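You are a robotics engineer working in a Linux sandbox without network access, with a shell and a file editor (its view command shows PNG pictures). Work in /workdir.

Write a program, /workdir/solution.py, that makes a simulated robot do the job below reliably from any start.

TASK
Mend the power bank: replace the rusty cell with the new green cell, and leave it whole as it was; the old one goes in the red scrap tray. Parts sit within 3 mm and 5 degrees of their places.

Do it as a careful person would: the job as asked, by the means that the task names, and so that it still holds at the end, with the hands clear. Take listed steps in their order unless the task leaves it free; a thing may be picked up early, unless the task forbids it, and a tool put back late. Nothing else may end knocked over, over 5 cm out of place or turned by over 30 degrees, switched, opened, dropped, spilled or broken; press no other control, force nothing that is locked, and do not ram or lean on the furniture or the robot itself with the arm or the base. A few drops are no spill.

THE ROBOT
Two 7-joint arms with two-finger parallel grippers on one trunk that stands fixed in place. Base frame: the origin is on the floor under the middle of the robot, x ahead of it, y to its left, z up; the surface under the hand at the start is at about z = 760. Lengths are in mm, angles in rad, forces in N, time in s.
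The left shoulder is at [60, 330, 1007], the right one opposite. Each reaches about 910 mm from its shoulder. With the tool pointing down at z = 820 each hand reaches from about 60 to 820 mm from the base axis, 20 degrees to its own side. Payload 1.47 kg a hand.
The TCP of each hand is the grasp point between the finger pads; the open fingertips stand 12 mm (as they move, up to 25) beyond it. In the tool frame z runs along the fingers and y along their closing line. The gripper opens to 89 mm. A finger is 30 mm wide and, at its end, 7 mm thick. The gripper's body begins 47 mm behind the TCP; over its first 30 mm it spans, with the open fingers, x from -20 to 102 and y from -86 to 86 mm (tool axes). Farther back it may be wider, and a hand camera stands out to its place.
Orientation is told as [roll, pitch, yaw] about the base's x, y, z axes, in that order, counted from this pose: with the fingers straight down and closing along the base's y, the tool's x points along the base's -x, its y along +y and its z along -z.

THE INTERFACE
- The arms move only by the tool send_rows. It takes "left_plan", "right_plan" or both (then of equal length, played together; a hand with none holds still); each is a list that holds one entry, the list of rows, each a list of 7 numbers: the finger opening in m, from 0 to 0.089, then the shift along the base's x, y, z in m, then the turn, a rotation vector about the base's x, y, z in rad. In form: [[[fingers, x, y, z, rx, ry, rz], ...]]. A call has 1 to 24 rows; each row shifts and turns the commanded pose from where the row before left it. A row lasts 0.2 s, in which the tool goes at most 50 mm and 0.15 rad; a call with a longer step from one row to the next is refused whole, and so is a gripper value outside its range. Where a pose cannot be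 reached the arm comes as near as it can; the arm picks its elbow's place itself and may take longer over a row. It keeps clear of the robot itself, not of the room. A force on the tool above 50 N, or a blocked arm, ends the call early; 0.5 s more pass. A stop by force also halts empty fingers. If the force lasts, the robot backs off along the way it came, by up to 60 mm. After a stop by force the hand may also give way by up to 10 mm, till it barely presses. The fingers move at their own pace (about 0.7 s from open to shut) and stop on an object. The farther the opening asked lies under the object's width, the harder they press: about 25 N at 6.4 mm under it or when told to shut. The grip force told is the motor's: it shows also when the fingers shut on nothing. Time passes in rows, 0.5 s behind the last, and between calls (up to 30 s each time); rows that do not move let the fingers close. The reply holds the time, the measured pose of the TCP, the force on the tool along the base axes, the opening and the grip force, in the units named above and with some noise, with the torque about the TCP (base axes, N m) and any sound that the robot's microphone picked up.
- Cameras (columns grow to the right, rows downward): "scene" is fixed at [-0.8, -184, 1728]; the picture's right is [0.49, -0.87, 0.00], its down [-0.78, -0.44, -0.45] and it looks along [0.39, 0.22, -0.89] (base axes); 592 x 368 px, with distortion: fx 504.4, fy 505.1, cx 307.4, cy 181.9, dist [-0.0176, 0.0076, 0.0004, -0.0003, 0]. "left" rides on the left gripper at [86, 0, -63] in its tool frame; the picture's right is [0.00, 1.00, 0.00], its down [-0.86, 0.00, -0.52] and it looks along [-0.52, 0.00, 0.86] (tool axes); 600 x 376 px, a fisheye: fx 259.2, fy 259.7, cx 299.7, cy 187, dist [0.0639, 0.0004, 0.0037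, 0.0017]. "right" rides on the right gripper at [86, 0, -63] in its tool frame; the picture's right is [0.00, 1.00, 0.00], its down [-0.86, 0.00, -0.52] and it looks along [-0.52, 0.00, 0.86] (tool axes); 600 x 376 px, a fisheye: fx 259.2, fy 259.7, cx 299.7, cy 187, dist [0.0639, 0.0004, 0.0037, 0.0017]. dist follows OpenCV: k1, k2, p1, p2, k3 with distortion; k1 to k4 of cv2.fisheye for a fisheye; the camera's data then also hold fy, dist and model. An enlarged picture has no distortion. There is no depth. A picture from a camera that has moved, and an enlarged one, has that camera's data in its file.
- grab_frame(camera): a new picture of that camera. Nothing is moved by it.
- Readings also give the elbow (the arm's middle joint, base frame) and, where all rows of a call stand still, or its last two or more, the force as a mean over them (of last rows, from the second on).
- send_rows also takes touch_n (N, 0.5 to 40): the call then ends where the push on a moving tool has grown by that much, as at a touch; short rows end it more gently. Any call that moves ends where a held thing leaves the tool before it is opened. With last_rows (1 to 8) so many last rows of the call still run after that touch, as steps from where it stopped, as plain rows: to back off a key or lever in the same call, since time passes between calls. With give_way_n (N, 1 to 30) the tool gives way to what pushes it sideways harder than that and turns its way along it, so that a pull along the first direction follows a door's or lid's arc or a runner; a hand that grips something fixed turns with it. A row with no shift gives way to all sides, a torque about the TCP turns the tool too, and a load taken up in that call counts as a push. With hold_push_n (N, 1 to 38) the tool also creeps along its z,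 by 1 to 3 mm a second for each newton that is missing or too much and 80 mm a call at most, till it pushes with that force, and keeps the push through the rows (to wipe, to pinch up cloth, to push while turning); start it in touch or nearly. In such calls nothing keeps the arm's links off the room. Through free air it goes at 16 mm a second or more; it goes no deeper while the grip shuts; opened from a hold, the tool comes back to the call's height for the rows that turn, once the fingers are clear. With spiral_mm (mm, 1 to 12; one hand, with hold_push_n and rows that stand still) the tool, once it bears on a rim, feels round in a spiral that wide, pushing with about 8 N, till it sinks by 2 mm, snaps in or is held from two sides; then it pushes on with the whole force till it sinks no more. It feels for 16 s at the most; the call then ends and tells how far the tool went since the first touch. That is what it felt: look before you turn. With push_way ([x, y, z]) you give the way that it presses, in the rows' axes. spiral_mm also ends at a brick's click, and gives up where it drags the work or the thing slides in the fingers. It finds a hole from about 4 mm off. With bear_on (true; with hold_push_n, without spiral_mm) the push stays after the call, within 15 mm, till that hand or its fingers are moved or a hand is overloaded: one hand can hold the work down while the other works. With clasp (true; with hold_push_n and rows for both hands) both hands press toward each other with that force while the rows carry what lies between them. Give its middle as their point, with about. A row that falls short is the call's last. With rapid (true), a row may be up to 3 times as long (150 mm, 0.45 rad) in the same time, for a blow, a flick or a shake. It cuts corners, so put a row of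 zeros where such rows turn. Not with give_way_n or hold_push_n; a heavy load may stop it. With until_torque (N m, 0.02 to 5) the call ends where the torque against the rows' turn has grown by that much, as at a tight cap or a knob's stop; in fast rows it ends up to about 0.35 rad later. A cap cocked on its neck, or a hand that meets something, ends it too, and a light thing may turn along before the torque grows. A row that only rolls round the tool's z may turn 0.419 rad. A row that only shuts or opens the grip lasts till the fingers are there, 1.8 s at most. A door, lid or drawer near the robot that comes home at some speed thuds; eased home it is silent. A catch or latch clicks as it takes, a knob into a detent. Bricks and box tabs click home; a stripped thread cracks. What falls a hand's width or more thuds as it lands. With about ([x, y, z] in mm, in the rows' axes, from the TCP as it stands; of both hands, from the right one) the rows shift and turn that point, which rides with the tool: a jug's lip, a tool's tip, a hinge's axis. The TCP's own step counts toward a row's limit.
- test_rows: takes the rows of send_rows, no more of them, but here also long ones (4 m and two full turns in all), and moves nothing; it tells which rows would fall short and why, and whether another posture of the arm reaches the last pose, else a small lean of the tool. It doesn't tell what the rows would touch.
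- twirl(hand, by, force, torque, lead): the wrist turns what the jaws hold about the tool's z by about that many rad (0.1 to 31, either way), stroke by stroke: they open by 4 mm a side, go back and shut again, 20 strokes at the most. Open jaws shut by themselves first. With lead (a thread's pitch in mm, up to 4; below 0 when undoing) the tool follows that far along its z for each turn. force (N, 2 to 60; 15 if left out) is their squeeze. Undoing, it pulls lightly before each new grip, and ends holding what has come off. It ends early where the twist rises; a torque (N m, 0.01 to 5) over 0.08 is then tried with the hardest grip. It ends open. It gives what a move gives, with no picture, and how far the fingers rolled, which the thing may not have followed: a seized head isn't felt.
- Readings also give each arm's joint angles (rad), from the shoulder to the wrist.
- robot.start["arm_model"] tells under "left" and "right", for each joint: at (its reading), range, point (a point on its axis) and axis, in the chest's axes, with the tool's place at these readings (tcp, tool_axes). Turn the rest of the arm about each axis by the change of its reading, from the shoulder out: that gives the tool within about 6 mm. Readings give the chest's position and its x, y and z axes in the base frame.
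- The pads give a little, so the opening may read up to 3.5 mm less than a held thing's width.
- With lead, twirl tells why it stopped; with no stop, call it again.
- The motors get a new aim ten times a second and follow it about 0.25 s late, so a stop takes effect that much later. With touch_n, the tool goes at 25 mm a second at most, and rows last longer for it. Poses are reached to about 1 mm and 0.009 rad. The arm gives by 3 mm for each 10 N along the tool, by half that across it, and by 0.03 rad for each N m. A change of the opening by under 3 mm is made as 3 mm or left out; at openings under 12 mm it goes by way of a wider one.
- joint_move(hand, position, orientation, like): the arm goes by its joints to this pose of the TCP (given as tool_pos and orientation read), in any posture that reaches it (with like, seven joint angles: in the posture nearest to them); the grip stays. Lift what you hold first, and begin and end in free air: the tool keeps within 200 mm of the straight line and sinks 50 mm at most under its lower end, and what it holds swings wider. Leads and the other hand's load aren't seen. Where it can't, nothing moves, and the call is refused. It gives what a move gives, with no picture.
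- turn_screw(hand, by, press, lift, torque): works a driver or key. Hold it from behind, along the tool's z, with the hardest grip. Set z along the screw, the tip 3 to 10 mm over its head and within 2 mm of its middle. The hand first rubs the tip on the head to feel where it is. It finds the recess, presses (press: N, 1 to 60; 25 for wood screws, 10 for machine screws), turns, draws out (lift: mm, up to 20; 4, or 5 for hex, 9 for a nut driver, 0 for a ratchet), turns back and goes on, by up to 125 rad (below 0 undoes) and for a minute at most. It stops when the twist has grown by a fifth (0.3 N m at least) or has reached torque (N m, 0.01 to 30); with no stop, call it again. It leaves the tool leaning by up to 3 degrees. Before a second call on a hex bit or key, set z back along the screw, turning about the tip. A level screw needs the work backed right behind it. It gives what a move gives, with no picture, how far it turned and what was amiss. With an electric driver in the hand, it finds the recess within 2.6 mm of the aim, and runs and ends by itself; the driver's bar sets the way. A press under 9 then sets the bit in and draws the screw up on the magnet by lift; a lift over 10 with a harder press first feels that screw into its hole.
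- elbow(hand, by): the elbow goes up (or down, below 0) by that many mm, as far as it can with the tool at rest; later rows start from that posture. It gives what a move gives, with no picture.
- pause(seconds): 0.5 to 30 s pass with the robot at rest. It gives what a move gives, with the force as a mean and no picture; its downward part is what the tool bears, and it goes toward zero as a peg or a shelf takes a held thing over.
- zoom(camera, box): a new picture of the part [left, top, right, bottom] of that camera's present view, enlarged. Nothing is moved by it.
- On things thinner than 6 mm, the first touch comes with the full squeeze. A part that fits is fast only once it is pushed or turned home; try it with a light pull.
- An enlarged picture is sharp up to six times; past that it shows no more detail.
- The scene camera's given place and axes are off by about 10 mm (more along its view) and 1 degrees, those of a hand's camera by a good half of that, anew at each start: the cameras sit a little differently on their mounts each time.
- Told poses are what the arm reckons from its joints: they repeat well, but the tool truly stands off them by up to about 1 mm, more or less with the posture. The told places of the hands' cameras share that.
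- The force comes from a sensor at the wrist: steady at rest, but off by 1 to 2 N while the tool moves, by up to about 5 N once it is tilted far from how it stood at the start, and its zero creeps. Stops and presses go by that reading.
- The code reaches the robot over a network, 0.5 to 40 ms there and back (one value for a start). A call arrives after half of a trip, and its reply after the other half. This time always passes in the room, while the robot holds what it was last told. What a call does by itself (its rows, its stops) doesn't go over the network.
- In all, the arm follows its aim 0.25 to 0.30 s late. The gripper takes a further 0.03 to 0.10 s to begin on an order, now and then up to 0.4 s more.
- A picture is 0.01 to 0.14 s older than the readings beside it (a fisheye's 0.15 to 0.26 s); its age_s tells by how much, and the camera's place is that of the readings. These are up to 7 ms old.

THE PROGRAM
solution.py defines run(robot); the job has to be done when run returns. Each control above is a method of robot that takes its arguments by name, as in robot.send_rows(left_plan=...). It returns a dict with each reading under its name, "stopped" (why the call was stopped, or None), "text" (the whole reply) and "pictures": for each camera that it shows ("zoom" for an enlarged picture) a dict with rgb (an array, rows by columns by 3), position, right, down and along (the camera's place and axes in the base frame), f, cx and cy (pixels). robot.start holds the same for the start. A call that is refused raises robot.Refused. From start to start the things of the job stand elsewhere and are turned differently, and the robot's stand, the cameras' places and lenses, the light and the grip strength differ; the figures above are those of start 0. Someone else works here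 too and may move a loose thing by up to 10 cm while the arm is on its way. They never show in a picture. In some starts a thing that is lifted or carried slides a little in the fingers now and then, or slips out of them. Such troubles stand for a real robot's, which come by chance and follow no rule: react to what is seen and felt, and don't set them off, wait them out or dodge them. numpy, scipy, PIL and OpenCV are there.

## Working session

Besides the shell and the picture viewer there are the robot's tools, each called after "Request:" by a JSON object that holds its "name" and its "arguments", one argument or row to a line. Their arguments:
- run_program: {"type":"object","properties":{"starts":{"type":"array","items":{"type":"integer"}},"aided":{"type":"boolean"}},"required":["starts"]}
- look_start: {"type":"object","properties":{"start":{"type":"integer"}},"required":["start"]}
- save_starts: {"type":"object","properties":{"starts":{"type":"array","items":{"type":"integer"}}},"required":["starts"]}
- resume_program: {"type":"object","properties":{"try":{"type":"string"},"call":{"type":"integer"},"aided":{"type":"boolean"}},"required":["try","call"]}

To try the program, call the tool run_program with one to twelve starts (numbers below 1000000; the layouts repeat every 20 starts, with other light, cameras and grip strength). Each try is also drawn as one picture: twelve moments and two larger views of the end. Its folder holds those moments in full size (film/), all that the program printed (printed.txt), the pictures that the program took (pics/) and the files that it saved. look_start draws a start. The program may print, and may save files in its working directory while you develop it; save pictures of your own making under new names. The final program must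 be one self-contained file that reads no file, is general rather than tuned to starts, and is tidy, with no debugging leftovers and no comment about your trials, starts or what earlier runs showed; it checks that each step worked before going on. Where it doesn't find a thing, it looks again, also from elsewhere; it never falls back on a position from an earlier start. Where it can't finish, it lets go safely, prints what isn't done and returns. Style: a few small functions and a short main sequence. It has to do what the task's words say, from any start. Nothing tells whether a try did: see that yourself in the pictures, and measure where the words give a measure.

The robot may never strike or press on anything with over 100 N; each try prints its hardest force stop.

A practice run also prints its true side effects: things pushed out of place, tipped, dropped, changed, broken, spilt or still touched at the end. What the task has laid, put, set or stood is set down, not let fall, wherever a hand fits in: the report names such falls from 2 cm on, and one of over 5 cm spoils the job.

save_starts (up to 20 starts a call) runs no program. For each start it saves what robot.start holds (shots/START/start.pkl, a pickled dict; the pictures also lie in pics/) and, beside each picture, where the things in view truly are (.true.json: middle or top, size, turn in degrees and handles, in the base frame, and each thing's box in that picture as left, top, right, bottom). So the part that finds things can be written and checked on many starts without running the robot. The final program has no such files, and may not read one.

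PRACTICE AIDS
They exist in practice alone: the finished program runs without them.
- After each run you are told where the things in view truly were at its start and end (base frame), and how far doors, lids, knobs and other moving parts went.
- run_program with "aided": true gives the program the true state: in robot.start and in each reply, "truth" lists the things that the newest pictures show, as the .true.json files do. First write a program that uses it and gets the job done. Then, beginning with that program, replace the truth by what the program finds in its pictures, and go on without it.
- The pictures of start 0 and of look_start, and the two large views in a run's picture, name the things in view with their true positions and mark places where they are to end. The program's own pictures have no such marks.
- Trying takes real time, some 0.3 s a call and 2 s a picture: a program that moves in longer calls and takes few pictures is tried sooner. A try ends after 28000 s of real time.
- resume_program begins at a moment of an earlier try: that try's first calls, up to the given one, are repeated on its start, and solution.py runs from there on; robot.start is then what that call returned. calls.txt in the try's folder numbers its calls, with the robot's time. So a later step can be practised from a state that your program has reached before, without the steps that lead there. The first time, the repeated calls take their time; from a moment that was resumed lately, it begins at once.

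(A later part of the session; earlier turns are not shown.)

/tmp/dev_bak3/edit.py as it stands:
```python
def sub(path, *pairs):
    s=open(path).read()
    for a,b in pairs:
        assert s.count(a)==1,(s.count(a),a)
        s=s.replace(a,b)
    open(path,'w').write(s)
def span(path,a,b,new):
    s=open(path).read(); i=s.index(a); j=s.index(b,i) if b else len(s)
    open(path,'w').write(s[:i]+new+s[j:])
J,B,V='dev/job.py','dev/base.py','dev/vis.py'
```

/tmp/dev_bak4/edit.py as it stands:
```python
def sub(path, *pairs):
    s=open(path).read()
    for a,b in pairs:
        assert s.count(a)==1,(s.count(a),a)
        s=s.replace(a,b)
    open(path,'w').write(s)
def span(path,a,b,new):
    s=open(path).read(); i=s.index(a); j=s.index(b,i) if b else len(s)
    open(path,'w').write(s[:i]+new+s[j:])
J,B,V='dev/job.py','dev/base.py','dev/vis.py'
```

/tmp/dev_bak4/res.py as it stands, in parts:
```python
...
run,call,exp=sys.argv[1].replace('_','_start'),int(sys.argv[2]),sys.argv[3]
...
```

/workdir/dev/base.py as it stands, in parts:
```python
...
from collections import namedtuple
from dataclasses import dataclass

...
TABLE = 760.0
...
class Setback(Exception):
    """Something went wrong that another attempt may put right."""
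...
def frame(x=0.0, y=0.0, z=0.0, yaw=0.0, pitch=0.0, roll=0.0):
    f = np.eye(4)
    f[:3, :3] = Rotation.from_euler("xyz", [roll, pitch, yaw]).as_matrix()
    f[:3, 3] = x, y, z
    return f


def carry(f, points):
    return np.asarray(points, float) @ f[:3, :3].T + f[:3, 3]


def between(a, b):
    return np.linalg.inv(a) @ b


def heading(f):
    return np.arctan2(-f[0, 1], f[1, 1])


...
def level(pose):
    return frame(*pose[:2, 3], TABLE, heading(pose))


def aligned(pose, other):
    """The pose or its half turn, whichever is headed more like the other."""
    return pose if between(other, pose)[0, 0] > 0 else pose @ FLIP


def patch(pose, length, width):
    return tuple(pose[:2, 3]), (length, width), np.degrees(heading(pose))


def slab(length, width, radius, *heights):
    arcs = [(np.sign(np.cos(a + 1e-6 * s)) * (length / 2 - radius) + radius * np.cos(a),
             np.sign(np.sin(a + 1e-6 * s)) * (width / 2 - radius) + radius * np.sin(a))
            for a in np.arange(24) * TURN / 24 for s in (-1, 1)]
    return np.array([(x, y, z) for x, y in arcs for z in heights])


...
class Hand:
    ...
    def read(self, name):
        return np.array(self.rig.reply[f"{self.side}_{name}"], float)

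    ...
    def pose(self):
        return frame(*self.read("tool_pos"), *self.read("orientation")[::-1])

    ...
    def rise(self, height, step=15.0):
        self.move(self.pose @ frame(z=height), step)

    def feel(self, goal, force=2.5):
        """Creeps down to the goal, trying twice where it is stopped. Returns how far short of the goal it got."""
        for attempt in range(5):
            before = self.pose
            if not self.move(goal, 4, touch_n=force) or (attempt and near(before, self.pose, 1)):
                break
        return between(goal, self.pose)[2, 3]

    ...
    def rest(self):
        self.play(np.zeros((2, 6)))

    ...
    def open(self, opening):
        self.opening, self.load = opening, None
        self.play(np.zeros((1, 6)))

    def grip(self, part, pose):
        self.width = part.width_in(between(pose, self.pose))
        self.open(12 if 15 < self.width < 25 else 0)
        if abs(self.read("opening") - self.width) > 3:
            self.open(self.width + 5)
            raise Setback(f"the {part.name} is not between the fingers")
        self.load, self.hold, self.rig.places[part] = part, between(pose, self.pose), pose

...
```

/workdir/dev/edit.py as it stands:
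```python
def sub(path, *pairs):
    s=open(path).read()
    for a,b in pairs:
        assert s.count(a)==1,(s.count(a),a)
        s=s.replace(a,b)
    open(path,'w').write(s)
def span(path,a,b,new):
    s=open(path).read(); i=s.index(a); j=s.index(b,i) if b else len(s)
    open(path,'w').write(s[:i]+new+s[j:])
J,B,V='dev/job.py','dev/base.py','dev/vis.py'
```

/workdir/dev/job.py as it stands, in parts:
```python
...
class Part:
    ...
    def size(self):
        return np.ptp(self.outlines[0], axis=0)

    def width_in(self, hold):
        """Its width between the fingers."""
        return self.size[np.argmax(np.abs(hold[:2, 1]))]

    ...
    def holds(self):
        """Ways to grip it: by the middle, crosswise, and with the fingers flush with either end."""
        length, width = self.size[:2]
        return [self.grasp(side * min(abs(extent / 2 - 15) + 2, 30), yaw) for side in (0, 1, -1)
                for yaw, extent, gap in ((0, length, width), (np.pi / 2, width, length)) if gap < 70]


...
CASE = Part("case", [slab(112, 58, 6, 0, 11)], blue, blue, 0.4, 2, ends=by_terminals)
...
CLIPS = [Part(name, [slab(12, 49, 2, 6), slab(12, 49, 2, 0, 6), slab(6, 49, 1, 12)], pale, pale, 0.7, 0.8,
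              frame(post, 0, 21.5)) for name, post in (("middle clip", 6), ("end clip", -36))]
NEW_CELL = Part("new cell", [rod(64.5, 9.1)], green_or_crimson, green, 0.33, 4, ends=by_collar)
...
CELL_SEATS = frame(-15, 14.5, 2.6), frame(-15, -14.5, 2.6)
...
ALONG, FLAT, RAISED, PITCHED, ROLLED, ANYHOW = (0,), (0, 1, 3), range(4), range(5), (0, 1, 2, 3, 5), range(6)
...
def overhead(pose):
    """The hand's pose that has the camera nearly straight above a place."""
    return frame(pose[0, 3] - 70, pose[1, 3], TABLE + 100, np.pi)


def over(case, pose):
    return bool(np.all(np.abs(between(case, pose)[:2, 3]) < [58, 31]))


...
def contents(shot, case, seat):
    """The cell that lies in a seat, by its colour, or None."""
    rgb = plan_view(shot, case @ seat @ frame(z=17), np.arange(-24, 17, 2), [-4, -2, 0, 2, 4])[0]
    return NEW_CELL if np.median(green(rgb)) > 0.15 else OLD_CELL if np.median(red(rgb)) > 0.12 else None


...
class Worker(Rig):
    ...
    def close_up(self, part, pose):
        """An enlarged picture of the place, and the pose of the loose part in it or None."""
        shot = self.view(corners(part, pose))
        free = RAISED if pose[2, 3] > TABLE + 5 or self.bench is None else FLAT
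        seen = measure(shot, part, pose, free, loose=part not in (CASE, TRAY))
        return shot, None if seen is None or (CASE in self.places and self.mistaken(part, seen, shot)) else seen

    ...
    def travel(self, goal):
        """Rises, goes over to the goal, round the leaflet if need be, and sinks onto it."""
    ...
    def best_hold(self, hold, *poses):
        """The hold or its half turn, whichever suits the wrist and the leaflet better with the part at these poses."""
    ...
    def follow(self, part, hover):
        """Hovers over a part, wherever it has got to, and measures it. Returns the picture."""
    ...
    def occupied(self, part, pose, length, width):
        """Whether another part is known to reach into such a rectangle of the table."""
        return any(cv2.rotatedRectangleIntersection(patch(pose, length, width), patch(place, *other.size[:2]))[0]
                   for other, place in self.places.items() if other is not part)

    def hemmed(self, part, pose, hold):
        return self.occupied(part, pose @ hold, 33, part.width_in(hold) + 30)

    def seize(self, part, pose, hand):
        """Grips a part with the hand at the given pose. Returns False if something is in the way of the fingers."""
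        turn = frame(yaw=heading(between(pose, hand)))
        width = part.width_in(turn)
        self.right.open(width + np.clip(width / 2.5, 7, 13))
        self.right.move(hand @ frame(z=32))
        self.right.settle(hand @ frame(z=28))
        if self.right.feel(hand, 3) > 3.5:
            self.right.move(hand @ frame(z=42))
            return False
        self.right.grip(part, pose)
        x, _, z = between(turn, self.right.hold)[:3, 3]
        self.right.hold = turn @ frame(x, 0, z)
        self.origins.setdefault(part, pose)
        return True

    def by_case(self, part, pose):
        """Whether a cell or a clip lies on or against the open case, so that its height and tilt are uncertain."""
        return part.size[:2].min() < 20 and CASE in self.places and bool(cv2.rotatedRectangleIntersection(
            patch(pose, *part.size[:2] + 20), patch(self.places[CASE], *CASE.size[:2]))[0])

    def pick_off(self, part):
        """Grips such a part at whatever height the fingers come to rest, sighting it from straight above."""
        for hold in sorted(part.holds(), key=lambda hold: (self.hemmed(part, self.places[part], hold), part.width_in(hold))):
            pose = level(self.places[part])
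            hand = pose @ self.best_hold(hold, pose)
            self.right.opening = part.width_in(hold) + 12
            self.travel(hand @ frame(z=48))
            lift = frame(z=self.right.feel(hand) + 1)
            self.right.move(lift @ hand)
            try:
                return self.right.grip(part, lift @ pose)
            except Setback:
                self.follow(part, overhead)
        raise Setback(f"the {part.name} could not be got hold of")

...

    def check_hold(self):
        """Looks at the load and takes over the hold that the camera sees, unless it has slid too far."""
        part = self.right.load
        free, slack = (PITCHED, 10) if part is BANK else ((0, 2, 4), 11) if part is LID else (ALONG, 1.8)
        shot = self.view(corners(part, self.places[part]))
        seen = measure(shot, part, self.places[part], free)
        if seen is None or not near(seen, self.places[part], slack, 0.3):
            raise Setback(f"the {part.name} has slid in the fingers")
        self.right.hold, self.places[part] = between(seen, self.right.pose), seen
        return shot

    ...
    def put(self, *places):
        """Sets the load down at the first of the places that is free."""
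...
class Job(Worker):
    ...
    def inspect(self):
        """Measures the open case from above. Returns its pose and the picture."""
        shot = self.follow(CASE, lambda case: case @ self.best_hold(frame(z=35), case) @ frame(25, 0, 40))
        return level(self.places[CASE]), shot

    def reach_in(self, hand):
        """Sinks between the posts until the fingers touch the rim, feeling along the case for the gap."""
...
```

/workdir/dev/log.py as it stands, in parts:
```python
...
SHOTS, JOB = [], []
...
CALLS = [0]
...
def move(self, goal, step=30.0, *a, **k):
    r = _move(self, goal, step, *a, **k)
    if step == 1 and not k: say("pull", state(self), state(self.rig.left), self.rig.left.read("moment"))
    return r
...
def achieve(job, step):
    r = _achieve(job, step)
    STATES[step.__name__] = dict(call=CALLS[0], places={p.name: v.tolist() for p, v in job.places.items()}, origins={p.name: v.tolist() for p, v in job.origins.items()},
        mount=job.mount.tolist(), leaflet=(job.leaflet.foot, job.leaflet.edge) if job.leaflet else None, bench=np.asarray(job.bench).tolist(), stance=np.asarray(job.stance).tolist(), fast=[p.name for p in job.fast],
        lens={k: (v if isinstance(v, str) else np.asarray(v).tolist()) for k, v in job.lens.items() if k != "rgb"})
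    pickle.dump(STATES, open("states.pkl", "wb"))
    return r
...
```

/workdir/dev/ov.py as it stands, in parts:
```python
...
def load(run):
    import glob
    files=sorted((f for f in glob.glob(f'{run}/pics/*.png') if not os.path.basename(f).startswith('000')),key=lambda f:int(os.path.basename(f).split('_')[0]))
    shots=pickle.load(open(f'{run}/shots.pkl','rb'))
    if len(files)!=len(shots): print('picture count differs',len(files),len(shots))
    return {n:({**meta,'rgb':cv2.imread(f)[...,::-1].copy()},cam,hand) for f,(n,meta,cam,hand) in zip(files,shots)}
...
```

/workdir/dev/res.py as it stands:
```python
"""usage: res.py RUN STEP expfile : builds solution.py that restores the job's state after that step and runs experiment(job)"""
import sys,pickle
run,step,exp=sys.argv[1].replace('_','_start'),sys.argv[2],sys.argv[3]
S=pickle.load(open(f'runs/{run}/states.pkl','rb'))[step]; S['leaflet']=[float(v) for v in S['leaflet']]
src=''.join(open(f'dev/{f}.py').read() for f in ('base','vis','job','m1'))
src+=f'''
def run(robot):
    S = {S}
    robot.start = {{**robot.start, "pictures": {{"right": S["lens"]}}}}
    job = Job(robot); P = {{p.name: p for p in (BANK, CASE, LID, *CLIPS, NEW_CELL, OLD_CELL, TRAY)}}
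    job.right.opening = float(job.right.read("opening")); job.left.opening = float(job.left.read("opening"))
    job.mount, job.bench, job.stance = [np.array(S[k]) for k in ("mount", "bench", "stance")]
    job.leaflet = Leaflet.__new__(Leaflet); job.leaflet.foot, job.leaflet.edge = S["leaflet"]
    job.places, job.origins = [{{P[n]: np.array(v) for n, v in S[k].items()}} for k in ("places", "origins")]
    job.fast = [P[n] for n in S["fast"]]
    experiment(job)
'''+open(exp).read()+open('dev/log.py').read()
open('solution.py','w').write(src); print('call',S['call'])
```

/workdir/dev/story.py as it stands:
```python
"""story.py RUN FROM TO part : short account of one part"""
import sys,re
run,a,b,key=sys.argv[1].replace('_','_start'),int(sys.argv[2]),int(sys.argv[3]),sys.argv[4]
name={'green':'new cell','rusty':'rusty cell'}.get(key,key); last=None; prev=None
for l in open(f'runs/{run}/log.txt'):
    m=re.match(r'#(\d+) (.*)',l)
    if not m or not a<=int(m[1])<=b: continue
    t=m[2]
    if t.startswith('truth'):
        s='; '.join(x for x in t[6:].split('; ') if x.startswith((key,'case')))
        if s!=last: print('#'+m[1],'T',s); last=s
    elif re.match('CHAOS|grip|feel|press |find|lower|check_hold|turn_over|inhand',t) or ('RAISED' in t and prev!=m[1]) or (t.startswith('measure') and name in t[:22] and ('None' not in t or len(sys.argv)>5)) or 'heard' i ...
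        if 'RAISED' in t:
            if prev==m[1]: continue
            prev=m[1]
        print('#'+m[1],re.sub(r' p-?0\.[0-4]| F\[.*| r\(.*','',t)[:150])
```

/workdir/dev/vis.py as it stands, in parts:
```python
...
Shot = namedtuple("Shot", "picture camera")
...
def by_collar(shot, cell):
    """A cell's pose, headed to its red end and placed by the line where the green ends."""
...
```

View /workdir/runs/044_start18/film.png

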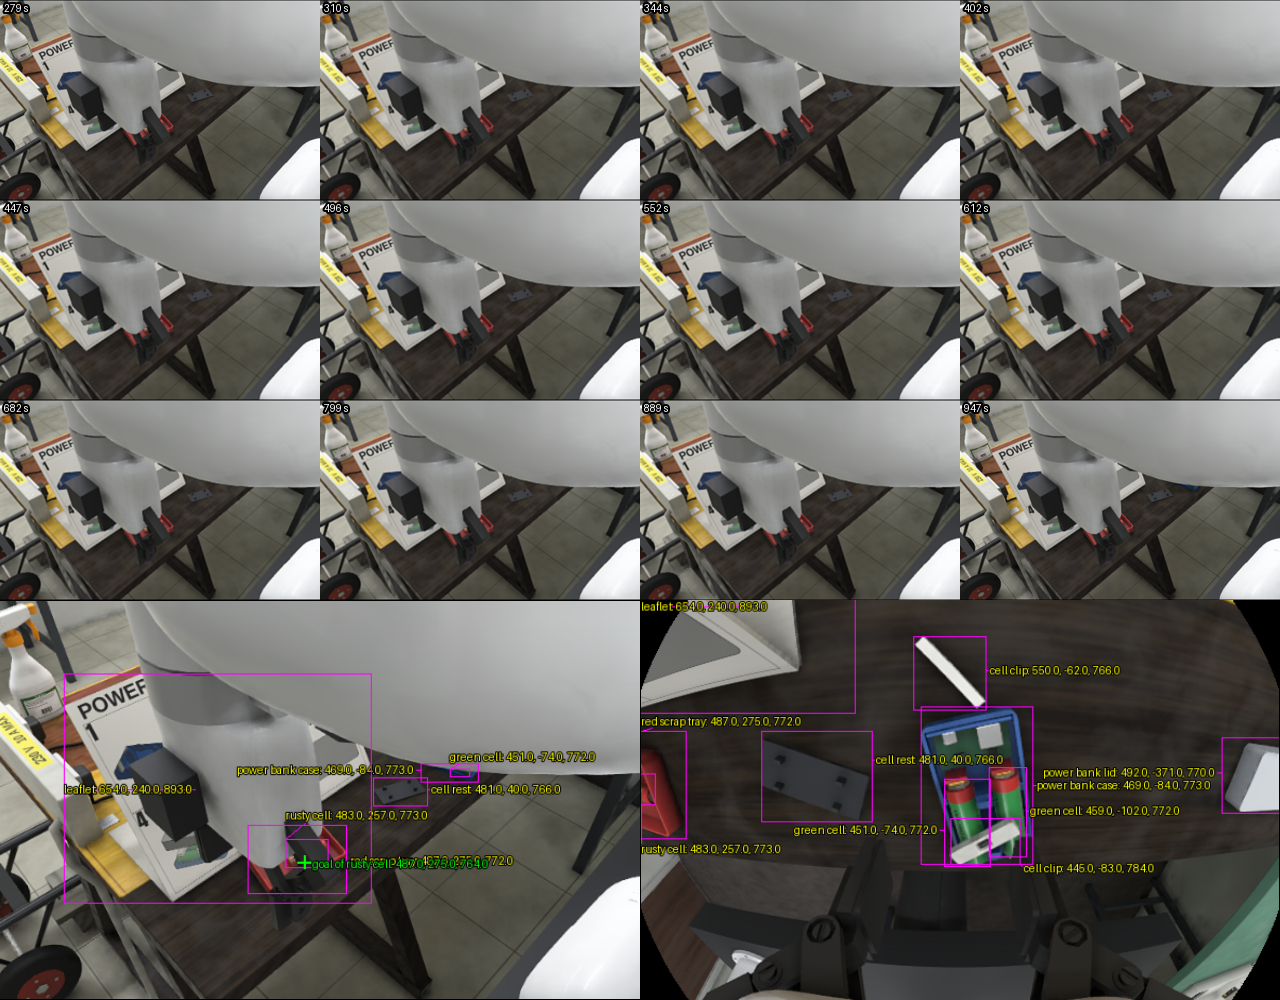

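```bash
cd /workdir && python - <<'E'
exec(open('dev/edit.py').read())
span(J,"    def by_case(self","    def pick_off",'''    def by_case(self, part, pose):
        """Whether a cell or a clip may lean on the open case, so that its height and tilt are uncertain."""
        return part.size[:2].min() < 20 and pose[2, 3] < TABLE + 17 and CASE in self.places and overlap(
            patch(pose, *part.size[:2] + 20), patch(self.places[CASE], *CASE.size[:2]))

''')
sub(J,("""        return any(cv2.rotatedRectangleIntersection(patch(pose, length, width), patch(place, *other.size[:2]))[0]
""","""        return any(overlap(patch(pose, length, width), patch(place, *other.size[:2]))
"""),
("""        free = RAISED if pose[2, 3] > TABLE + 5 or self.bench is None else FLAT
""","""        on_case = part is not CASE and CASE in self.places and over(self.places[CASE], pose)
        free = RAISED if on_case or pose[2, 3] > TABLE + 5 or self.bench is None else FLAT
"""))
sub(B,("def slab(length","""def overlap(*patches):
    return bool(cv2.rotatedRectangleIntersection(*patches)[0])


def slab(length"""))
E
cat > /tmp/e.py <<'E'
KEY, RANGE = "clip", 105
DROPS = [(CLIPS[k], dx, dy, yaw) for k, dx, dy, yaw in ((0,0,34,0),(0,0,55,0),(0,0,42,0),(0,0,21,0),(0,0,12,0),(0,0,6,0),(0,0,0,0),(0,200,0,0))]
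E
cat /tmp/e.py dev/x7.py > /tmp/x.py; python dev/res.py 041_18 fit_new_cell /tmp/x.py
```

```text
call 193
```

Request:
{"name": "resume_program", "arguments": {
  "try": "041_start18",
  "call": 193,
  "aided": true
}}

```text
start 18: the program ran to its end; ended at 1201 s after 546 calls; force stops 0; side effects: none; picture: runs/045_start18/film.png
truly, at the start (base frame, mm): power bank case middle [599.0, -92.0, 773.0], turned -89.0 degrees; green cell middle [497.0, 122.0, 769.0], turned 143.0 degrees; power bank lid middle [599.0, -92.0, 780.0], turned -89.0 degrees; red scrap tray top [487.0, 275.0, 764.0], turned -101.0 degrees; cell rest middle [481.0, 40.0, 766.0], turned -112.0 degrees; leaflet middle [654.0, 240.0, 893.0], turned -90.0 degrees; red scrap tray middle [487.0, 275.0, 772.0], turned -101.0 degrees; suction cup middle [800.0, -110.0, 781.0], turned 90.0 degrees
truly, at the end (base frame, mm): power bank case middle [398.0, -227.0, 773.0], turned -86.0 degrees; green cell middle [382.0, -214.0, 772.0], turned -86.0 degrees; green cell middle [411.0, -211.0, 772.0], turned -87.0 degrees; cell clip middle [587.0, -331.0, 763.0], turned -90.0 degrees; cell clip middle [390.0, -197.0, 784.0], turned 2.0 degrees; power bank lid middle [492.0, -371.0, 770.0], turned -89.0 degrees; rusty cell middle [483.0, 257.0, 773.0], turned -101.0 degrees; red scrap tray top [487.0, 275.0, 764.0], turned -101.0 degrees; cell rest middle [481.0, 40.0, 766.0], turned -112.0 degrees; red scrap tray middle [487.0, 275.0, 772.0], turned -101.0 degrees
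   got 0 81 [' slipped out of the ', ' was hemmed in'] (495.5 -210.8 760.0 y-90.7 p-0.0)
drop 0 34 0 [([-27, -1, 24], 7, 4)]   FAILED 87 546 [' is nowhere to be se', ' could not be made o', ' could not be made o', ' could not be made o'] (398.0 -227.1 760.0 y-88.1 p-0.0)
```

```bash
cd /workdir && python dev/story.py 045_18 0 135 clip | cut -c1-200
```

```text
#3 T case [495 -210 773] -89/0; clip [587 -331 763] -90/0
#7 T case [495 -210 773] -89/0; clip [587 -331 763] -90/0; clip [587 -411 763] -90/0
#7 measure [middle clip (587.7 -410.9 760.0 y90.1)] 3 -> (586.5 -410.9 760.0 y90.1) 1.00 1.00 0.53 1.00 1.00 0.17
#14 feel [(586.5 -410.9 783.5 y90.1) 3] -> -0.0
#15 grip [middle clip (586.5 -410.9 760.0 y90.1)] -> None
#17 travel [(494.8 -182.6 819.3 y89.5)] RAISED the middle clip slipped out of the fingers
#23 T case [495 -210 773] -89/0; clip [587 -331 763] -90/0; clip [524 -262 773] -96/26
#27 T case [495 -210 773] -89/0; clip [587 -331 763] -90/0
#29 T case [495 -210 773] -89/0; clip [587 -331 763] -90/0; clip [524 -262 773] -96/26
#29 measure [middle clip (522.8 -264.2 760.0 y90.0)] 3 -> (522.3 -265.4 760.0 y89.7) 0.91 0.78 0.31 0.87 0.78 0.34
#29 measure [middle clip (522.5 -257.6 780.0 y89.5)] 4 -> (523.7 -269.2 749.5 y92.7) 0.74 0.65 0.98 0.91
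#32 measure [middle clip (523.7 -262.5 760.0 y85.9)] 3 -> (522.5 -263.4 760.0 y87.8) 0.97 0.97 0.39 1.00 1.00 0.47
#32 measure [middle clip (523.5 -258.1 780.0 y89.5)] 4 -> (523.9 -265.2 752.8 y89.9) 0.84 1.00 1.00 1.00
#34 measure [middle clip (523.9 -265.2 752.8 y89.9)] 4 -> (522.9 -265.7 751.1 y88.9) 0.68 0.90 0.87 0.86
#34 find [middle clip] -> (523.9 -265.2 752.8 y89.9) 
#40 measure [middle clip (522.4 -261.6 760.0 y81.9)] 3 -> (522.6 -261.7 760.0 y82.9) 1.00 1.00 0.40 1.00 1.00 0.35
#40 measure [middle clip (524.5 -262.4 780.0 y83.1)] 4 -> (522.7 -261.8 761.5 y82.7) 0.91 1.00 1.00 0.88
#42 measure [middle clip (522.7 -261.8 761.5 y82.7)] 4 -> (522.4 -262.1 765.2 y81.3) 0.94 0.95 0.81 0.82
#42 find [middle clip] -> (522.7 -261.8 761.5 y82.7) 
#45 measure [middle clip (522.7 -261.8 761.5 y82.7)] 4 -> (522.1 -262.4 764.8 y81.4) 0.81 0.82 0.73 0.74
#49 feel [(522.1 -262.4 785.8 y171.4)] -> 9.4
#51 grip [middle clip (522.1 -262.4 770.4 y81.4)] -> None
#51 take [middle clip] RAISED the middle clip was hemmed in
#56 feel [(587.2 -409.7 773.9 y89.4)] -> 22.3
#56 lower [(587.5 -411.0 760.0 y-0.3)] -> 10.3 
#61 feel [(587.2 -229.7 773.9 y89.4)] -> 22.1
#61 lower [(587.5 -231.0 760.0 y-0.3)] -> 10.1 
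#67 T case [495 -211 773] -89/0; clip [587 -331 763] -90/0; clip [587 -232 763] 179/0
#71 measure [middle clip (588.0 -231.5 760.0 y-0.4)] 3 -> (587.6 -232.1 760.0 y-0.4) 1.00 1.00 0.54 1.00 1.00 0.16
#78 feel [(587.6 -232.1 783.5 y179.6) 3] -> -0.1
#79 grip [middle clip (587.6 -232.1 760.0 y-0.4)] -> None
#87 T case [495 -211 773] -89/0; clip [587 -331 763] -90/0; clip [495 -184 784] -84/4
#95 measure [middle clip (495.5 -182.8 760.0 y89.3)] 4 -> (495.6 -184.4 766.7 y95.9) 0.91 0.91 0.38 0.36
#99 feel [(495.6 -184.4 785.8 y-174.1)] -> 21.1
#102 grip [middle clip (495.6 -184.4 782.1 y95.9)] RAISED the middle clip is not between the fingers
#106 T case [499 -214 773] -84/0; clip [587 -331 763] -90/0; clip [497 -187 784] -84/4
#106 measure [middle clip (495.6 -184.4 766.7 y95.9)] 4 -> (496.5 -187.7 780.7 y96.0) 0.51 0.87 1.00 1.00
#110 feel [(485.0 -188.9 785.8 y-174.0)] -> 21.0
#113 grip [middle clip (496.5 -187.7 782.0 y96.0)] RAISED the middle clip is not between the fingers
#117 T case [501 -217 773] -84/0; clip [587 -331 763] -90/0; clip [498 -190 784] -84/4
#117 measure [middle clip (496.5 -187.7 780.7 y96.0)] 4 -> (497.7 -190.6 780.8 y96.5) 1.00 1.00 1.00 1.00
#121 feel [(509.1 -189.3 785.8 y-173.5)] -> 20.9
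#124 grip [middle clip (497.7 -190.6 781.9 y96.5)] RAISED the middle clip is not between the fingers
#128 T case [502 -220 773] -83/0; clip [587 -331 763] -90/0; clip [498 -193 784] -84/4
#128 measure [middle clip (497.7 -190.6 780.8 y96.5)] 4 -> (498.4 -194.0 780.7 y97.1) 1.00 1.00 1.00 1.00
#131 feel [(498.4 -194.0 783.5 y97.1)] -> -1.0
#134 grip [middle clip (498.4 -194.0 760.0 y97.1)] RAISED the middle clip is not between the fingers
```

```bash
cd /workdir && python dev/story.py 045_18 134 260 clip | cut -c1-170 | head -70
```

```text
#134 grip [middle clip (498.4 -194.0 760.0 y97.1)] RAISED the middle clip is not between the fingers
#138 T case [457 -194 848] 0/1; clip [587 -331 763] -90/0; clip [430 -194 859] -1/4
#143 T case [456 -193 969] 0/1; clip [587 -331 763] -90/0; clip [430 -194 980] -1/4
#143 measure [middle clip (238.5 -119.5 760.0 y90.0)] 3 -> (240.6 -119.7 760.0 y90.0) 0.75 0.60 0.61 0.75 0.59 0.72
#147 T case [303 -141 1089] -180/0; clip [587 -331 763] -90/0; clip [328 -141 1100] 179/4
#150 T case [382 -379 1089] 129/0; clip [587 -331 763] -90/0; clip [398 -398 1100] 127/0
#150 measure [middle clip (586.5 -331.8 760.0 y90.0)] 3 -> (586.2 -332.0 760.0 y90.0) 1.00 1.00 0.47 1.00 1.00 0.46
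#152 measure [middle clip (586.2 -332.0 760.0 y90.0)] 3 -> (587.8 -332.0 760.0 y90.0) 1.00 0.99 0.22 1.00 0.84 0.00
#155 T case [272 20 1088] 180/1; clip [587 -331 763] -90/0; clip [297 20 1099] 179/1
#155 measure [middle clip (584.2 -331.0 760.0 y90.0)] 3 -> (584.6 -331.6 760.0 y89.9) 1.00 0.85 0.64 1.00 0.84 0.86
#157 measure [middle clip (584.6 -331.6 760.0 y89.9)] 3 -> (586.3 -331.1 760.0 y90.0) 1.00 0.99 0.59 1.00 0.99 0.42
#162 T case [400 -227 1089] -90/1; clip [587 -331 763] -90/0; clip [400 -202 1100] -92/1
#162 measure [middle clip (586.5 -330.2 760.0 y90.0)] 3 -> (586.9 -330.7 760.0 y90.0) 1.00 1.00 0.51 1.00 1.00 0.43
#164 measure [middle clip (586.9 -330.7 760.0 y90.0)] 3 -> (587.2 -330.4 760.0 y90.0) 1.00 0.99 0.56 1.00 0.91 0.17
#164 find [middle clip] RAISED the middle clip is nowhere to be seen
#165 reply 490.8 ['heard: thud'] [400.1, -199.6, 1100.4]
#170 T case [398 -227 773] -86/0; clip [587 -331 763] -90/0; clip [389 -195 785] 3/64
#174 find [case] -> (400.9 -227.0 760.0 y-89.2) 
#183 measure [middle clip (586.5 -328.8 760.0 y90.0)] 3 -> (586.4 -330.3 760.0 y90.3) 1.00 1.00 0.54 1.00 1.00 0.46
#183 measure [middle clip (184.5 260.8 760.0 y180.0)] 3 -> (166.7 267.7 760.0 y159.7) 0.47 0.00 0.58 0.79 0.75 0.62
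#183 measure [middle clip (386.2 -192.8 780.0 y34.5)] 4 -> (385.3 -191.5 779.4 y34.4) 0.96 0.60 0.96 0.60
#183 measure [middle clip (388.9 -191.2 780.0 y34.2)] 4 -> (381.3 -190.8 777.4 y34.3) 0.96 0.60 0.94 0.60
#185 measure [middle clip (385.3 -191.5 779.4 y34.4)] 4 -> (377.2 -192.1 775.1 y34.5) 0.49 0.74 0.47 0.51 0.47 0.64 0.48 0.68
#185 find [middle clip] -> (385.3 -191.5 779.4 y34.4) 
#191 measure [middle clip (378.5 -202.1 760.0 y26.6)] 3 -> (380.6 -197.4 760.0 y24.6) 0.49 0.47 0.95 0.51 0.49 0.91
#194 measure [middle clip (585.8 -329.5 760.0 y90.0)] 3 -> (585.5 -329.9 760.0 y90.1) 1.00 1.00 0.62 1.00 0.52 0.47
#194 measure [middle clip (384.9 -197.1 760.0 y23.6)] 3 -> (386.7 -195.5 760.0 y26.8) 0.60 0.52 1.00 0.60 0.52 1.00
#196 measure [middle clip (585.5 -329.9 760.0 y90.1)] 3 -> (585.9 -331.1 760.0 y90.1) 1.00 0.99 0.55 1.00 0.49 0.31
#200 measure [middle clip (396.5 -198.1 760.0 y18.4)] 3 -> (396.1 -198.5 760.0 y19.3) 1.00 1.00 1.00 1.00 1.00 1.00
#200 measure [middle clip (579.0 -331.0 760.0 y90.0)] 3 -> (579.6 -324.2 760.0 y99.3) 0.64 0.62 0.40 0.59 0.65 0.72
#200 measure [middle clip (399.6 -197.2 760.0 y26.6)] 3 -> (397.2 -198.2 760.0 y25.5) 0.70 0.92 0.80 0.78 0.96 0.81
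#200 measure [middle clip (581.2 -331.0 760.0 y90.0)] 3 -> (579.6 -324.2 760.0 y99.2) 0.61 0.60 0.39 0.59 0.65 0.72
#200 measure [middle clip (389.6 -194.7 780.0 y22.1)] 4 -> (392.4 -196.6 769.7 y19.8) 1.00 1.00 1.00 1.00
#200 measure [middle clip (391.8 -193.9 780.0 y26.4)] 4 -> (396.9 -198.1 760.8 y25.5) 0.69 0.93 0.84 0.96
#200 measure [middle clip (387.5 -195.1 780.0 y15.8)] 4 -> (392.3 -196.7 769.6 y16.8) 1.00 1.00 1.00 1.00
#202 measure [middle clip (392.3 -196.7 769.6 y16.8)] 4 -> (390.6 -194.5 776.4 y20.4) 0.76 0.84 0.91 0.88
#202 find [middle clip] -> (392.3 -196.7 769.6 y16.8) 
#208 T case [398 -227 773] -86/0; clip [389 -195 785] 3/64
#208 measure [middle clip (387.3 -192.9 760.0 y21.8)] 3 -> (388.6 -190.3 760.0 y22.0) 0.88 0.69 0.95 0.89 0.62 0.95
#211 T case [398 -227 773] -86/0; clip [587 -331 763] -90/0; clip [389 -195 785] 3/64
#211 measure [middle clip (389.1 -193.7 760.0 y21.8)] 3 -> (390.9 -192.3 760.0 y21.7) 0.92 0.91 1.00 0.92 0.91 1.00
#211 measure [middle clip (390.1 -194.2 780.0 y21.3)] 4 -> (388.9 -194.4 776.8 y21.2) 0.82 0.79 0.82 0.82
#217 measure [middle clip (397.5 -198.7 760.0 y20.6)] 3 -> (398.7 -197.4 760.0 y20.6) 0.95 0.99 1.00 0.95 0.99 1.00
#217 measure [middle clip (400.4 -198.0 760.0 y25.6)] 3 -> (397.5 -198.9 760.0 y25.1) 0.79 0.89 0.87 0.85 0.99 0.91
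#217 measure [middle clip (395.4 -198.6 760.0 y15.9)] 3 -> (398.3 -197.1 760.0 y15.8) 0.96 0.99 1.00 0.95 0.99 1.00
#217 measure [middle clip (389.4 -195.5 780.0 y19.1)] 4 -> (390.8 -195.9 777.5 y19.1) 0.96 0.99 0.96 0.98
#219 measure [middle clip (390.8 -195.9 777.5 y19.1)] 4 -> (397.0 -196.9 764.2 y19.3) 0.89 0.84 0.68 0.92
#219 find [middle clip] -> (390.8 -195.9 777.5 y19.1) 
#225 measure [middle clip (375.6 -198.0 760.0 y26.6)] 3 -> (378.4 -194.4 760.0 y27.6) 0.49 0.44 0.96 0.50 0.54 0.95
#225 measure [middle clip (377.4 -197.1 760.0 y26.6)] 3 -> (378.2 -194.1 760.0 y31.8) 0.68 0.49 0.56 0.49 0.54 0.96
#228 measure [middle clip (580.5 -330.2 760.0 y90.0)] 3 -> (588.0 -330.8 760.0 y90.9) 0.78 0.79 0.53 0.82 0.86 0.38
#228 measure [middle clip (383.9 -195.3 760.0 y23.6)] 3 -> (386.0 -194.2 760.0 y24.7) 0.57 0.49 1.00 0.59 0.49 1.00
#230 measure [middle clip (588.0 -330.8 760.0 y90.9)] 3 -> (586.0 -331.5 760.0 y90.7) 0.97 1.00 0.50 0.61 0.99 0.21
#234 measure [middle clip (397.7 -198.3 760.0 y21.0)] 3 -> (397.8 -198.8 760.0 y20.7) 0.97 1.00 0.99 0.86 1.00 0.99
#234 measure [middle clip (581.2 -331.8 760.0 y90.0)] 3 -> (580.3 -325.7 760.0 y103.8) 0.68 0.62 0.42 0.72 0.66 0.88
#234 measure [middle clip (579.0 -331.8 760.0 y90.0)] 3 -> (580.3 -325.7 760.0 y103.4) 0.72 0.56 0.43 0.62 0.61 0.88
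#234 measure [middle clip (400.0 -197.9 760.0 y24.8)] 3 -> (397.9 -198.7 760.0 y23.9) 0.86 1.00 0.90 0.96 1.00 0.93
#234 measure [middle clip (394.7 -199.0 760.0 y15.9)] 3 -> (396.4 -198.3 760.0 y17.3) 1.00 0.97 1.00 1.00 0.99 1.00
#234 measure [middle clip (389.9 -195.3 780.0 y20.2)] 4 -> (392.2 -196.6 771.7 y19.7) 1.00 1.00 1.00 1.00
#234 measure [middle clip (386.8 -195.9 780.0 y15.8)] 4 -> (392.5 -196.8 770.4 y20.1) 1.00 0.95 1.00 0.99
#236 measure [middle clip (392.2 -196.6 771.7 y19.7)] 4 -> (397.2 -197.3 763.5 y19.7) 0.51 0.88 0.64 0.88
#236 find [middle clip] -> (392.2 -196.6 771.7 y19.7) 
#242 T case [398 -227 773] -86/0; clip [389 -195 785] 3/64
#242 measure [middle clip (387.5 -192.8 760.0 y21.4)] 3 -> (388.7 -189.9 760.0 y21.5) 0.77 0.66 0.95 0.76 0.70 0.95
#245 T case [398 -227 773] -86/0; clip [587 -331 763] -90/0; clip [389 -195 785] 3/64
#245 measure [middle clip (388.4 -193.3 760.0 y20.6)] 3 -> (391.2 -193.6 760.0 y20.4) 0.92 0.92 1.00 0.93 0.92 1.00
#245 measure [middle clip (389.5 -193.9 780.0 y21.0)] 4 -> (388.6 -194.2 776.5 y21.0) 0.86 0.79 0.86 0.81
#251 measure [middle clip (396.5 -198.3 760.0 y18.4)] 3 -> (398.3 -196.5 760.0 y18.5) 0.94 0.96 1.00 0.94 0.97 1.00
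#251 measure [middle clip (390.1 -194.7 780.0 y22.1)] 4 -> (396.7 -198.0 761.8 y22.1) 0.94 0.96 0.94 0.96
#251 measure [middle clip (387.3 -195.3 780.0 y15.8)] 4 -> (398.2 -198.8 756.9 y16.3) 0.95 0.96 0.95 0.96
```

```bash
cd /workdir && python - <<'E'
exec(open('dev/edit.py').read())
sub(B,("            self.open(self.width + 5)\n","            self.open(min(max(self.width, self.read(\"opening\")) + 9, 89))\n"))
span(J,"    def pick_off(self","    def check_hold",'''    def pick_off(self, part, pose, hand):
        """Tries to grip such a part at whatever height the fingers come to rest."""
        self.right.opening = part.width_in(between(pose, hand)) + 12
        self.travel(hand @ frame(z=48))
        lift = frame(z=self.right.feel(hand) + 1)
        self.right.move(lift @ hand)
        with suppress(Setback):
            self.right.grip(part, lift @ pose)

    def take(self, part, *bound_for):
        """Grips a loose part by its middle. One that is hemmed in is taken another way, to be set down in the open."""
        def choice(pose):
            def awkward(k):
                width = part.width_in(holds[k])
                return self.occupied(part, pose @ holds[k], 33, width + 30), self.by_case(part, pose) * width
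            return min(holds, key=awkward)

        def hand(pose):
            return pose @ self.best_hold(holds[choice(pose)], pose, *bound_for)

        def hover(pose):
            return overhead(pose) if self.by_case(part, pose) else hand(pose) @ frame(z=42)

        holds, self.right.opening = dict(enumerate(part.holds())), 70
        while holds and not self.right.load:
            self.follow(part, hover)
            pose = self.places[part]
            tried = choice(pose)
            if self.by_case(part, pose):
                self.pick_off(part, level(pose), hand(level(pose)))
            elif self.seize(part, pose, hand(pose)) and tried == 0:
                return
            del holds[tried]
        raise Setback(f"the {part.name} was hemmed in")

''')
span(J,"    def hemmed(self","    def seize(self","")
sub(B,("from dataclasses import","from contextlib import suppress\nfrom dataclasses import"))
E
cat /tmp/e.py dev/x7.py > /tmp/x.py; python dev/res.py 041_18 fit_new_cell /tmp/x.py
```

```text
call 193
```

Request:
{"name": "resume_program", "arguments": {
  "try": "041_start18",
  "call": 193,
  "aided": true
}}

```text
start 18: the program ran to its end; ended at 539 s after 244 calls; force stops 0; side effects: none; picture: runs/046_start18/film.png
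truly, at the start (base frame, mm): power bank case middle [599.0, -92.0, 773.0], turned -89.0 degrees; green cell middle [497.0, 122.0, 769.0], turned 143.0 degrees; power bank lid middle [599.0, -92.0, 780.0], turned -89.0 degrees; red scrap tray top [487.0, 275.0, 764.0], turned -101.0 degrees; cell rest middle [481.0, 40.0, 766.0], turned -112.0 degrees; leaflet middle [654.0, 240.0, 893.0], turned -90.0 degrees; red scrap tray middle [487.0, 275.0, 772.0], turned -101.0 degrees; suction cup middle [800.0, -110.0, 781.0], turned 90.0 degrees
truly, at the end (base frame, mm): power bank case middle [493.0, -211.0, 773.0], turned -90.0 degrees; green cell middle [479.0, -195.0, 772.0], turned -90.0 degrees; green cell middle [508.0, -196.0, 772.0], turned -90.0 degrees; cell clip middle [587.0, -331.0, 763.0], turned -90.0 degrees; cell clip middle [691.0, -217.0, 763.0], turned -91.0 degrees; power bank lid middle [492.0, -371.0, 770.0], turned -89.0 degrees; rusty cell middle [483.0, 257.0, 773.0], turned -101.0 degrees; red scrap tray top [487.0, 275.0, 764.0], turned -101.0 degrees; suction cup middle [800.0, -110.0, 781.0], turned 90.0 degrees; cell rest middle [481.0, 40.0, 766.0], turned -112.0 degrees; warming plate middle [835.0, 150.0, 794.0], turned 90.0 degrees; magnifying glass middle [995.0, 60.0, 769.0], turned 98.0 degrees; red scrap tray middle [487.0, 275.0, 772.0], turned -101.0 degrees
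   got 0 14 [] (494.8 -210.7 760.0 y-90.5 p-0.0)
drop 0 34 0 [([-23, -1, 24], 9, 0)]   got 20 45 [] (494.9 -210.6 760.0 y-90.5 p-0.0)
drop 0 55 0 [([-76, 1, 3], 164, 0)]   got 51 95 [' was hemmed in'] (495.1 -210.7 760.0 y-90.5 p-0.0)
drop 0 42 0 [([-37, -1, 26], 5, 0)]   got 101 127 [] (494.7 -210.6 760.0 y-90.1 p-0.0)
drop 0 21 0 [([-16, 0, 24], 1, 0)]   got 133 155 [] (495.0 -210.4 760.0 y-90.1 p-0.0)
drop 0 12 0 [([-4, -4, 24], 179, 0)]   got 161 183 [] (494.7 -210.4 760.0 y-90.2 p-0.0)
drop 0 6 0 [([-1, 0, 27], 0, 33)]   got 189 210 [] (494.6 -210.7 760.0 y-90.1 p-0.0)
drop 0 0 0 [([6, 0, 26], 179, 0)]   got 216 238 [] (495.0 -210.8 760.0 y-90.1 p-0.0)
drop 200 0 0 []
```

```bash
cd /workdir && cat > dev/x8.py <<'E'
def truth(job, key):
    job.right.rest(); r = job.call("grab_frame", camera="right"); SHOTS.append((CALLS[0], {}, None, None))
    c = job.places[CASE]
    return [(carry(np.linalg.inv(c), t["centre"]).round().astype(int).tolist(), round((t["yaw"] - np.degrees(heading(c))) % 360), t.get("tilt")) for t in r["truth"] if key in t["name"] and "centre" in t and not (np.linalg.norm(carry(np.linalg.inv(c @ OTHER[0]), t["centre"])[:2]) < 3)]
OTHER = []
def experiment(job):
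    case, shot = job.inspect()
    k = [contents(shot, case, s) is NEW_CELL for s in CELL_SEATS].index(False); seat = CELL_SEATS[k]; OTHER.append(CELL_SEATS[1 - k])
    for dx, dy, dz in DROPS:
        def fetch():
            case, _ = job.inspect(); job.take(NEW_CELL, case @ seat)
            job.travel(frame(dx, dy, dz - 2.6) @ case @ seat @ job.right.hold)
        if not achieve(job, fetch): return
        job.right.open(job.right.width + 4); job.right.rest(); job.right.rest()
        job.places[NEW_CELL] = level(job.places[NEW_CELL]); job.right.rise(50); job.right.rest(); job.right.rest(); job.right.rise(30)
        n0 = CALLS[0]
        print("drop", dx, dy, dz, truth(job, "green"))
        ok = achieve(job, job.fit_new_cell)
        print("  ->", ok, n0, CALLS[0], truth(job, "green"))
        if not ok: return
        def pull():
            job.right.opening = 22
            case, shot = job.inspect(); cell = case @ seat
            if contents(shot, case, seat) is not NEW_CELL: return
            job.reach_in(aligned(cell, frame(yaw=-np.pi / 2))); job.right.grip(NEW_CELL, cell); job.right.rise(24, 6)
            job.put(aligned(job.bench @ frame(-20, -110), job.places[NEW_CELL]))
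        achieve(job, pull)
E
cat > /tmp/e.py <<'E'
DROPS = [(0, 0, 25), (0, 0, 35), (0, 8, 35), (0, 20, 35), (0, 35, 35), (0, 55, 35)]
E
cat /tmp/e.py dev/x8.py > /tmp/x.py; python dev/res.py 041_18 scrap_old_cell /tmp/x.py
```

```text
call 157
```

Request:
{"name": "resume_program", "arguments": {
  "try": "041_start18",
  "call": 157,
  "aided": true
}}

```text
start 18: the program ran to its end; ended at 1102 s after 567 calls; force stops 0; side effects: bank cell a on the floor; picture: runs/047_start18/film.png
truly, at the start (base frame, mm): power bank case middle [599.0, -92.0, 773.0], turned -89.0 degrees; green cell middle [497.0, 122.0, 769.0], turned 143.0 degrees; power bank lid middle [599.0, -92.0, 780.0], turned -89.0 degrees; red scrap tray top [487.0, 275.0, 764.0], turned -101.0 degrees; cell rest middle [481.0, 40.0, 766.0], turned -112.0 degrees; leaflet middle [654.0, 240.0, 893.0], turned -90.0 degrees; red scrap tray middle [487.0, 275.0, 772.0], turned -101.0 degrees; suction cup middle [800.0, -110.0, 781.0], turned 90.0 degrees
truly, at the end (base frame, mm): power bank case middle [493.0, -209.0, 773.0], turned -90.0 degrees; green cell middle [760.0, 121.0, 9.0], turned 99.0 degrees; green cell middle [507.0, -195.0, 772.0], turned -91.0 degrees; cell clip middle [587.0, -331.0, 763.0], turned -90.0 degrees; cell clip middle [587.0, -411.0, 763.0], turned -90.0 degrees; power bank lid middle [492.0, -371.0, 770.0], turned -89.0 degrees; rusty cell middle [483.0, 257.0, 773.0], turned -101.0 degrees; red scrap tray top [487.0, 275.0, 764.0], turned -101.0 degrees; cell rest middle [481.0, 40.0, 766.0], turned -112.0 degrees; red scrap tray middle [487.0, 275.0, 772.0], turned -101.0 degrees
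truly, parts that move: screwdriver swivel cap turns from 0 (shut) to 360 (open) degrees: -0 at the start, -0 to -0 on the way, -0 at the end
drop 0 0 25 [([-16, -14, 12], 359, 27)]
  -> True 31 37 [([-16, -15, 12], 359, 27)]
drop 0 0 35 [([-15, -14, 12], 360, 26)]
  -> True 85 91 [([-16, -14, 12], 360, 26)]
drop 0 8 35 [([-22, -14, 19], 360, 30)]
  -> True 136 142 [([-22, -14, 19], 359, 30)]
drop 0 20 35 [([-20, -17, 19], 5, 29)]
  -> True 187 193 [([-21, -17, 19], 5, 29)]
drop 0 35 35 [([-321, 280, -751], 187, 180)]
fit_new_cell: the new cell is nowhere to be seen
fit_new_cell: the new cell is nowhere to be seen
fit_new_cell: the new cell is nowhere to be seen
fit_new_cell: the new cell is nowhere to be seen
fit_new_cell: the new cell is nowhere to be seen
fit_new_cell: the new cell is nowhere to be seen
fit_new_cell: the new cell is nowhere to be seen
fit_new_cell: the new cell is nowhere to be seen
  -> False 239 565 [([-327, 271, -751], 188, 180)]
```

```bash
cd /workdir && cat dev/ov.py | head -30; cat dev/slips.py; ls runs | tr '\n' ' ' | tail -c 900; ls runs/047_start18/pics | head -5
```

```text
import pickle,sys,re,os
exec(open('dev/base.py').read()); exec(open('dev/vis.py').read()); exec(open('dev/job.py').read())
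def load(run):
    import glob
    files=sorted((f for f in glob.glob(f'{run}/pics/*.png') if not os.path.basename(f).startswith('000')),key=lambda f:int(os.path.basename(f).split('_')[0]))
    shots=pickle.load(open(f'{run}/shots.pkl','rb'))
    if len(files)!=len(shots): print('picture count differs',len(files),len(shots))
    return {n:({**meta,'rgb':cv2.imread(f)[...,::-1].copy()},cam,hand) for f,(n,meta,cam,hand) in zip(files,shots)}
def draw(p,cam,pts,im=None,col=(255,255,0)):
    im=p['rgb'].copy() if im is None else im
    uv=pixels(p,carry(np.linalg.inv(cam),pts)); cv2.polylines(im,[cv2.convexHull((uv*16).astype(np.int32))],True,col,1,cv2.LINE_AA,4); return im
def grid(ims,n,size=450):
    ims=[cv2.resize(i,(size,int(size*i.shape[0]/i.shape[1])),interpolation=cv2.INTER_AREA) for i in ims]
    ims=[np.pad(i,((0,size-i.shape[0]),(0,0),(0,0))) for i in ims]
    ims+= [ims[0]*0]*(-len(ims)%n)
    cv2.imwrite('pics/m.png',np.vstack([np.hstack(ims[i:i+n]) for i in range(0,len(ims),n)])[...,::-1])
if __name__=='__main__':
    run=sys.argv[1]; S=load(run); ims=[]
    PARTS={p.name:p for p in (BANK,LID,CASE,*CLIPS,NEW_CELL,OLD_CELL,TRAY)}
    for n in map(int,sys.argv[2:]):
        p,cam,_=S[n]; im=p['rgb'].copy()
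        for l in open(f'{run}/log.txt'):
            m=re.match(rf'#{n} +measure \[([a-z ]+) \(.*-> \(([-\d.]+) ([-\d.]+) ([-\d.]+) y([-\d.]+) p([-\d.]+)',l)
            if m:
                v=list(map(float,m.groups()[1:])); draw(p,cam,carry(frame(*v[:3],*np.radians(v[3:])),PARTS[m[1]].outlines[0]),im)
        cv2.putText(im,str(n),(5,25),0,.8,(255,255,0),2); ims.append(im)
    grid(ims,min(len(ims),3) if len(ims)<7 else 4,500 if len(ims)<7 else 400)
import re,glob,sys,numpy as np
for f in sorted(glob.glob('runs/0[23]*/log.txt')):
    L=open(f).read().split('\n'); lastgrip=None; T={}
    try: T={int(l.split()[0]):float(l.split()[1]) for l in open(f.replace('log.txt','calls.txt')) if l[0].isdigit()}
    except Exception: pass
    for i,l in enumerate(L):
        m=re.match(r'#(\d+) grip \[([a-z ]+) .*r\(([-\d.]+) ([-\d.]+) ([-\d.]+)',l)
        if m: lastgrip=m
        m=re.match(r'#(\d+) reply ([\d.]+) .*left the tool.*\[([-\d.]+), ([-\d.]+), ([-\d.]+)\]',l)
        if m and lastgrip:
            name=lastgrip[2]; key={'new cell':'green','rusty cell':'rusty','power bank':'lid'}.get(name,name.split()[-1])
            p=np.array(list(map(float,m.groups()[2:]))); g=np.array(list(map(float,lastgrip.groups()[2:])))
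            seen=None
            for l2 in L[i:i+60]:
                if ' truth ' in l2:
                    c=[(np.array(list(map(int,t[:3]))),t[3]) for t in re.findall(key+r' \[(-?\d+) (-?\d+) (\d+)\] (-?\d+/\w+)',l2)]
                    if key=='green': c=[t for t in c if t[0][2]!=772]
                    if c: seen=min(c,key=lambda t:np.linalg.norm(t[0]-p)); break
            if len(sys.argv)<2 or sys.argv[1] in name:
                print(f[5:-8],name,'dt %.1f'%(float(m[2])-T.get(int(lastgrip[1]),np.nan)),'moved',(p-g).round().astype(int),'fell to',None if seen is None else ((seen[0]-[*p[:2],760]).round().astype(int),seen[1]))
_start3 025_start1 025_start5 025_start6 025_start7 025_start8 026_start5 027_start8 028_start8 029_start8 030_start8 031_start8 032_start1 032_start10 032_start11 032_start15 032_start16 032_start17 032_start8 032_start9 033_start11 033_start22 033_start24 033_start26 033_start27 033_start29 033_start30 033_start32 033_start33 033_start36 034_start29 035_start29 036_start22 036_start29 036_start39 036_start40 036_start41 036_start42 036_start43 036_start44 037_start22 037_start45 037_start46 037_start47 037_start48 037_start49 038_start45 038_start47 038_start48 039_start50 039_start51 039_start52 039_start53 039_start54 039_start55 039_start56 039_start57 039_start58 039_start59 039_start60 039_start61 040_start0 040_start10 040_start12 040_start14 040_start2 040_start4 040_start6 040_start8 041_start18 041_start3 042_start18 043_start18 044_start18 045_start18 046_start18 047_start18 187_zoom.json
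187_zoom.png
192_zoom.json
192_zoom.png
194_zoom.json
```

```bash
cd /workdir && cat > dev/tseat.py <<'E'
import sys,glob
sys.argv=sys.argv[:1]
src=open('dev/ov.py').read().split("if __name__")[0]; exec(src)
np.set_printoptions(precision=1,suppress=True)
for run in sorted(glob.glob('runs/03[89]_*')+glob.glob('runs/04[01]_*')+glob.glob('runs/047_*')):
    try: S=load(run)
    except Exception as e: print(run,e); continue
    L=open(f'{run}/log.txt').read().split('\n'); out=[]
    for i,l in enumerate(L[:-2]):
        m=re.match(r'#(\d+) contents new cell',l)
        if m and re.match(rf'#{m[1]} contents new cell',L[i+1]):
            c=[re.match(rf'#{m[1]} measure \[case .*-> \(([-\d.]+) ([-\d.]+) ([-\d.]+) y([-\d.]+)',x) for x in L[i-4:i]]; c=[x for x in c if x][-1]
            v=list(map(float,c.groups())); case=frame(v[0],v[1],760,np.radians(v[3])); p,cam,hand=S[int(m[1])]
            shot=Shot(p,cam)
            for s in CELL_SEATS:
                d=between(case@s,by_collar(shot,case@s)); out.append(f'{d[0,3]:.1f}'+('' if d[0,0]>0 else 'R'))
            out.append('|')
    print(run[5:],' '.join(out))
E
python dev/tseat.py
```

```text
038_start45 0.7 -0.5 |
038_start47 1.1 0.1 |
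038_start48 0.7 -0.3 |
039_start50 0.7 0.1 |
039_start51 0.3 0.1 |
039_start52 
039_start53 0.7 0.1 |
039_start54 0.3 -0.9 |
039_start55 0.5 0.3 |
039_start56 0.3 -0.3 |
039_start57 0.7 -1.1 |
039_start58 0.7 -0.1 |
039_start59 0.1 -0.7 |
039_start60 0.5 -1.1 |
039_start61 0.7 0.3 |
040_start0 0.9 0.3 |
040_start10 
040_start12 0.5 0.5 |
040_start14 0.5 0.7 |
040_start2 0.5 -0.3 |
040_start4 -0.3 -0.3 |
040_start6 0.7 -0.5 |
040_start8 0.7 -0.5 |
041_start18 0.3 -0.3 |
041_start3 0.7 -1.1 |
picture count differs 142 141
047_start18 -0.0 0.0 | 0.0 0.0 | 0.0 0.0 | -0.0 -0.0 |
```

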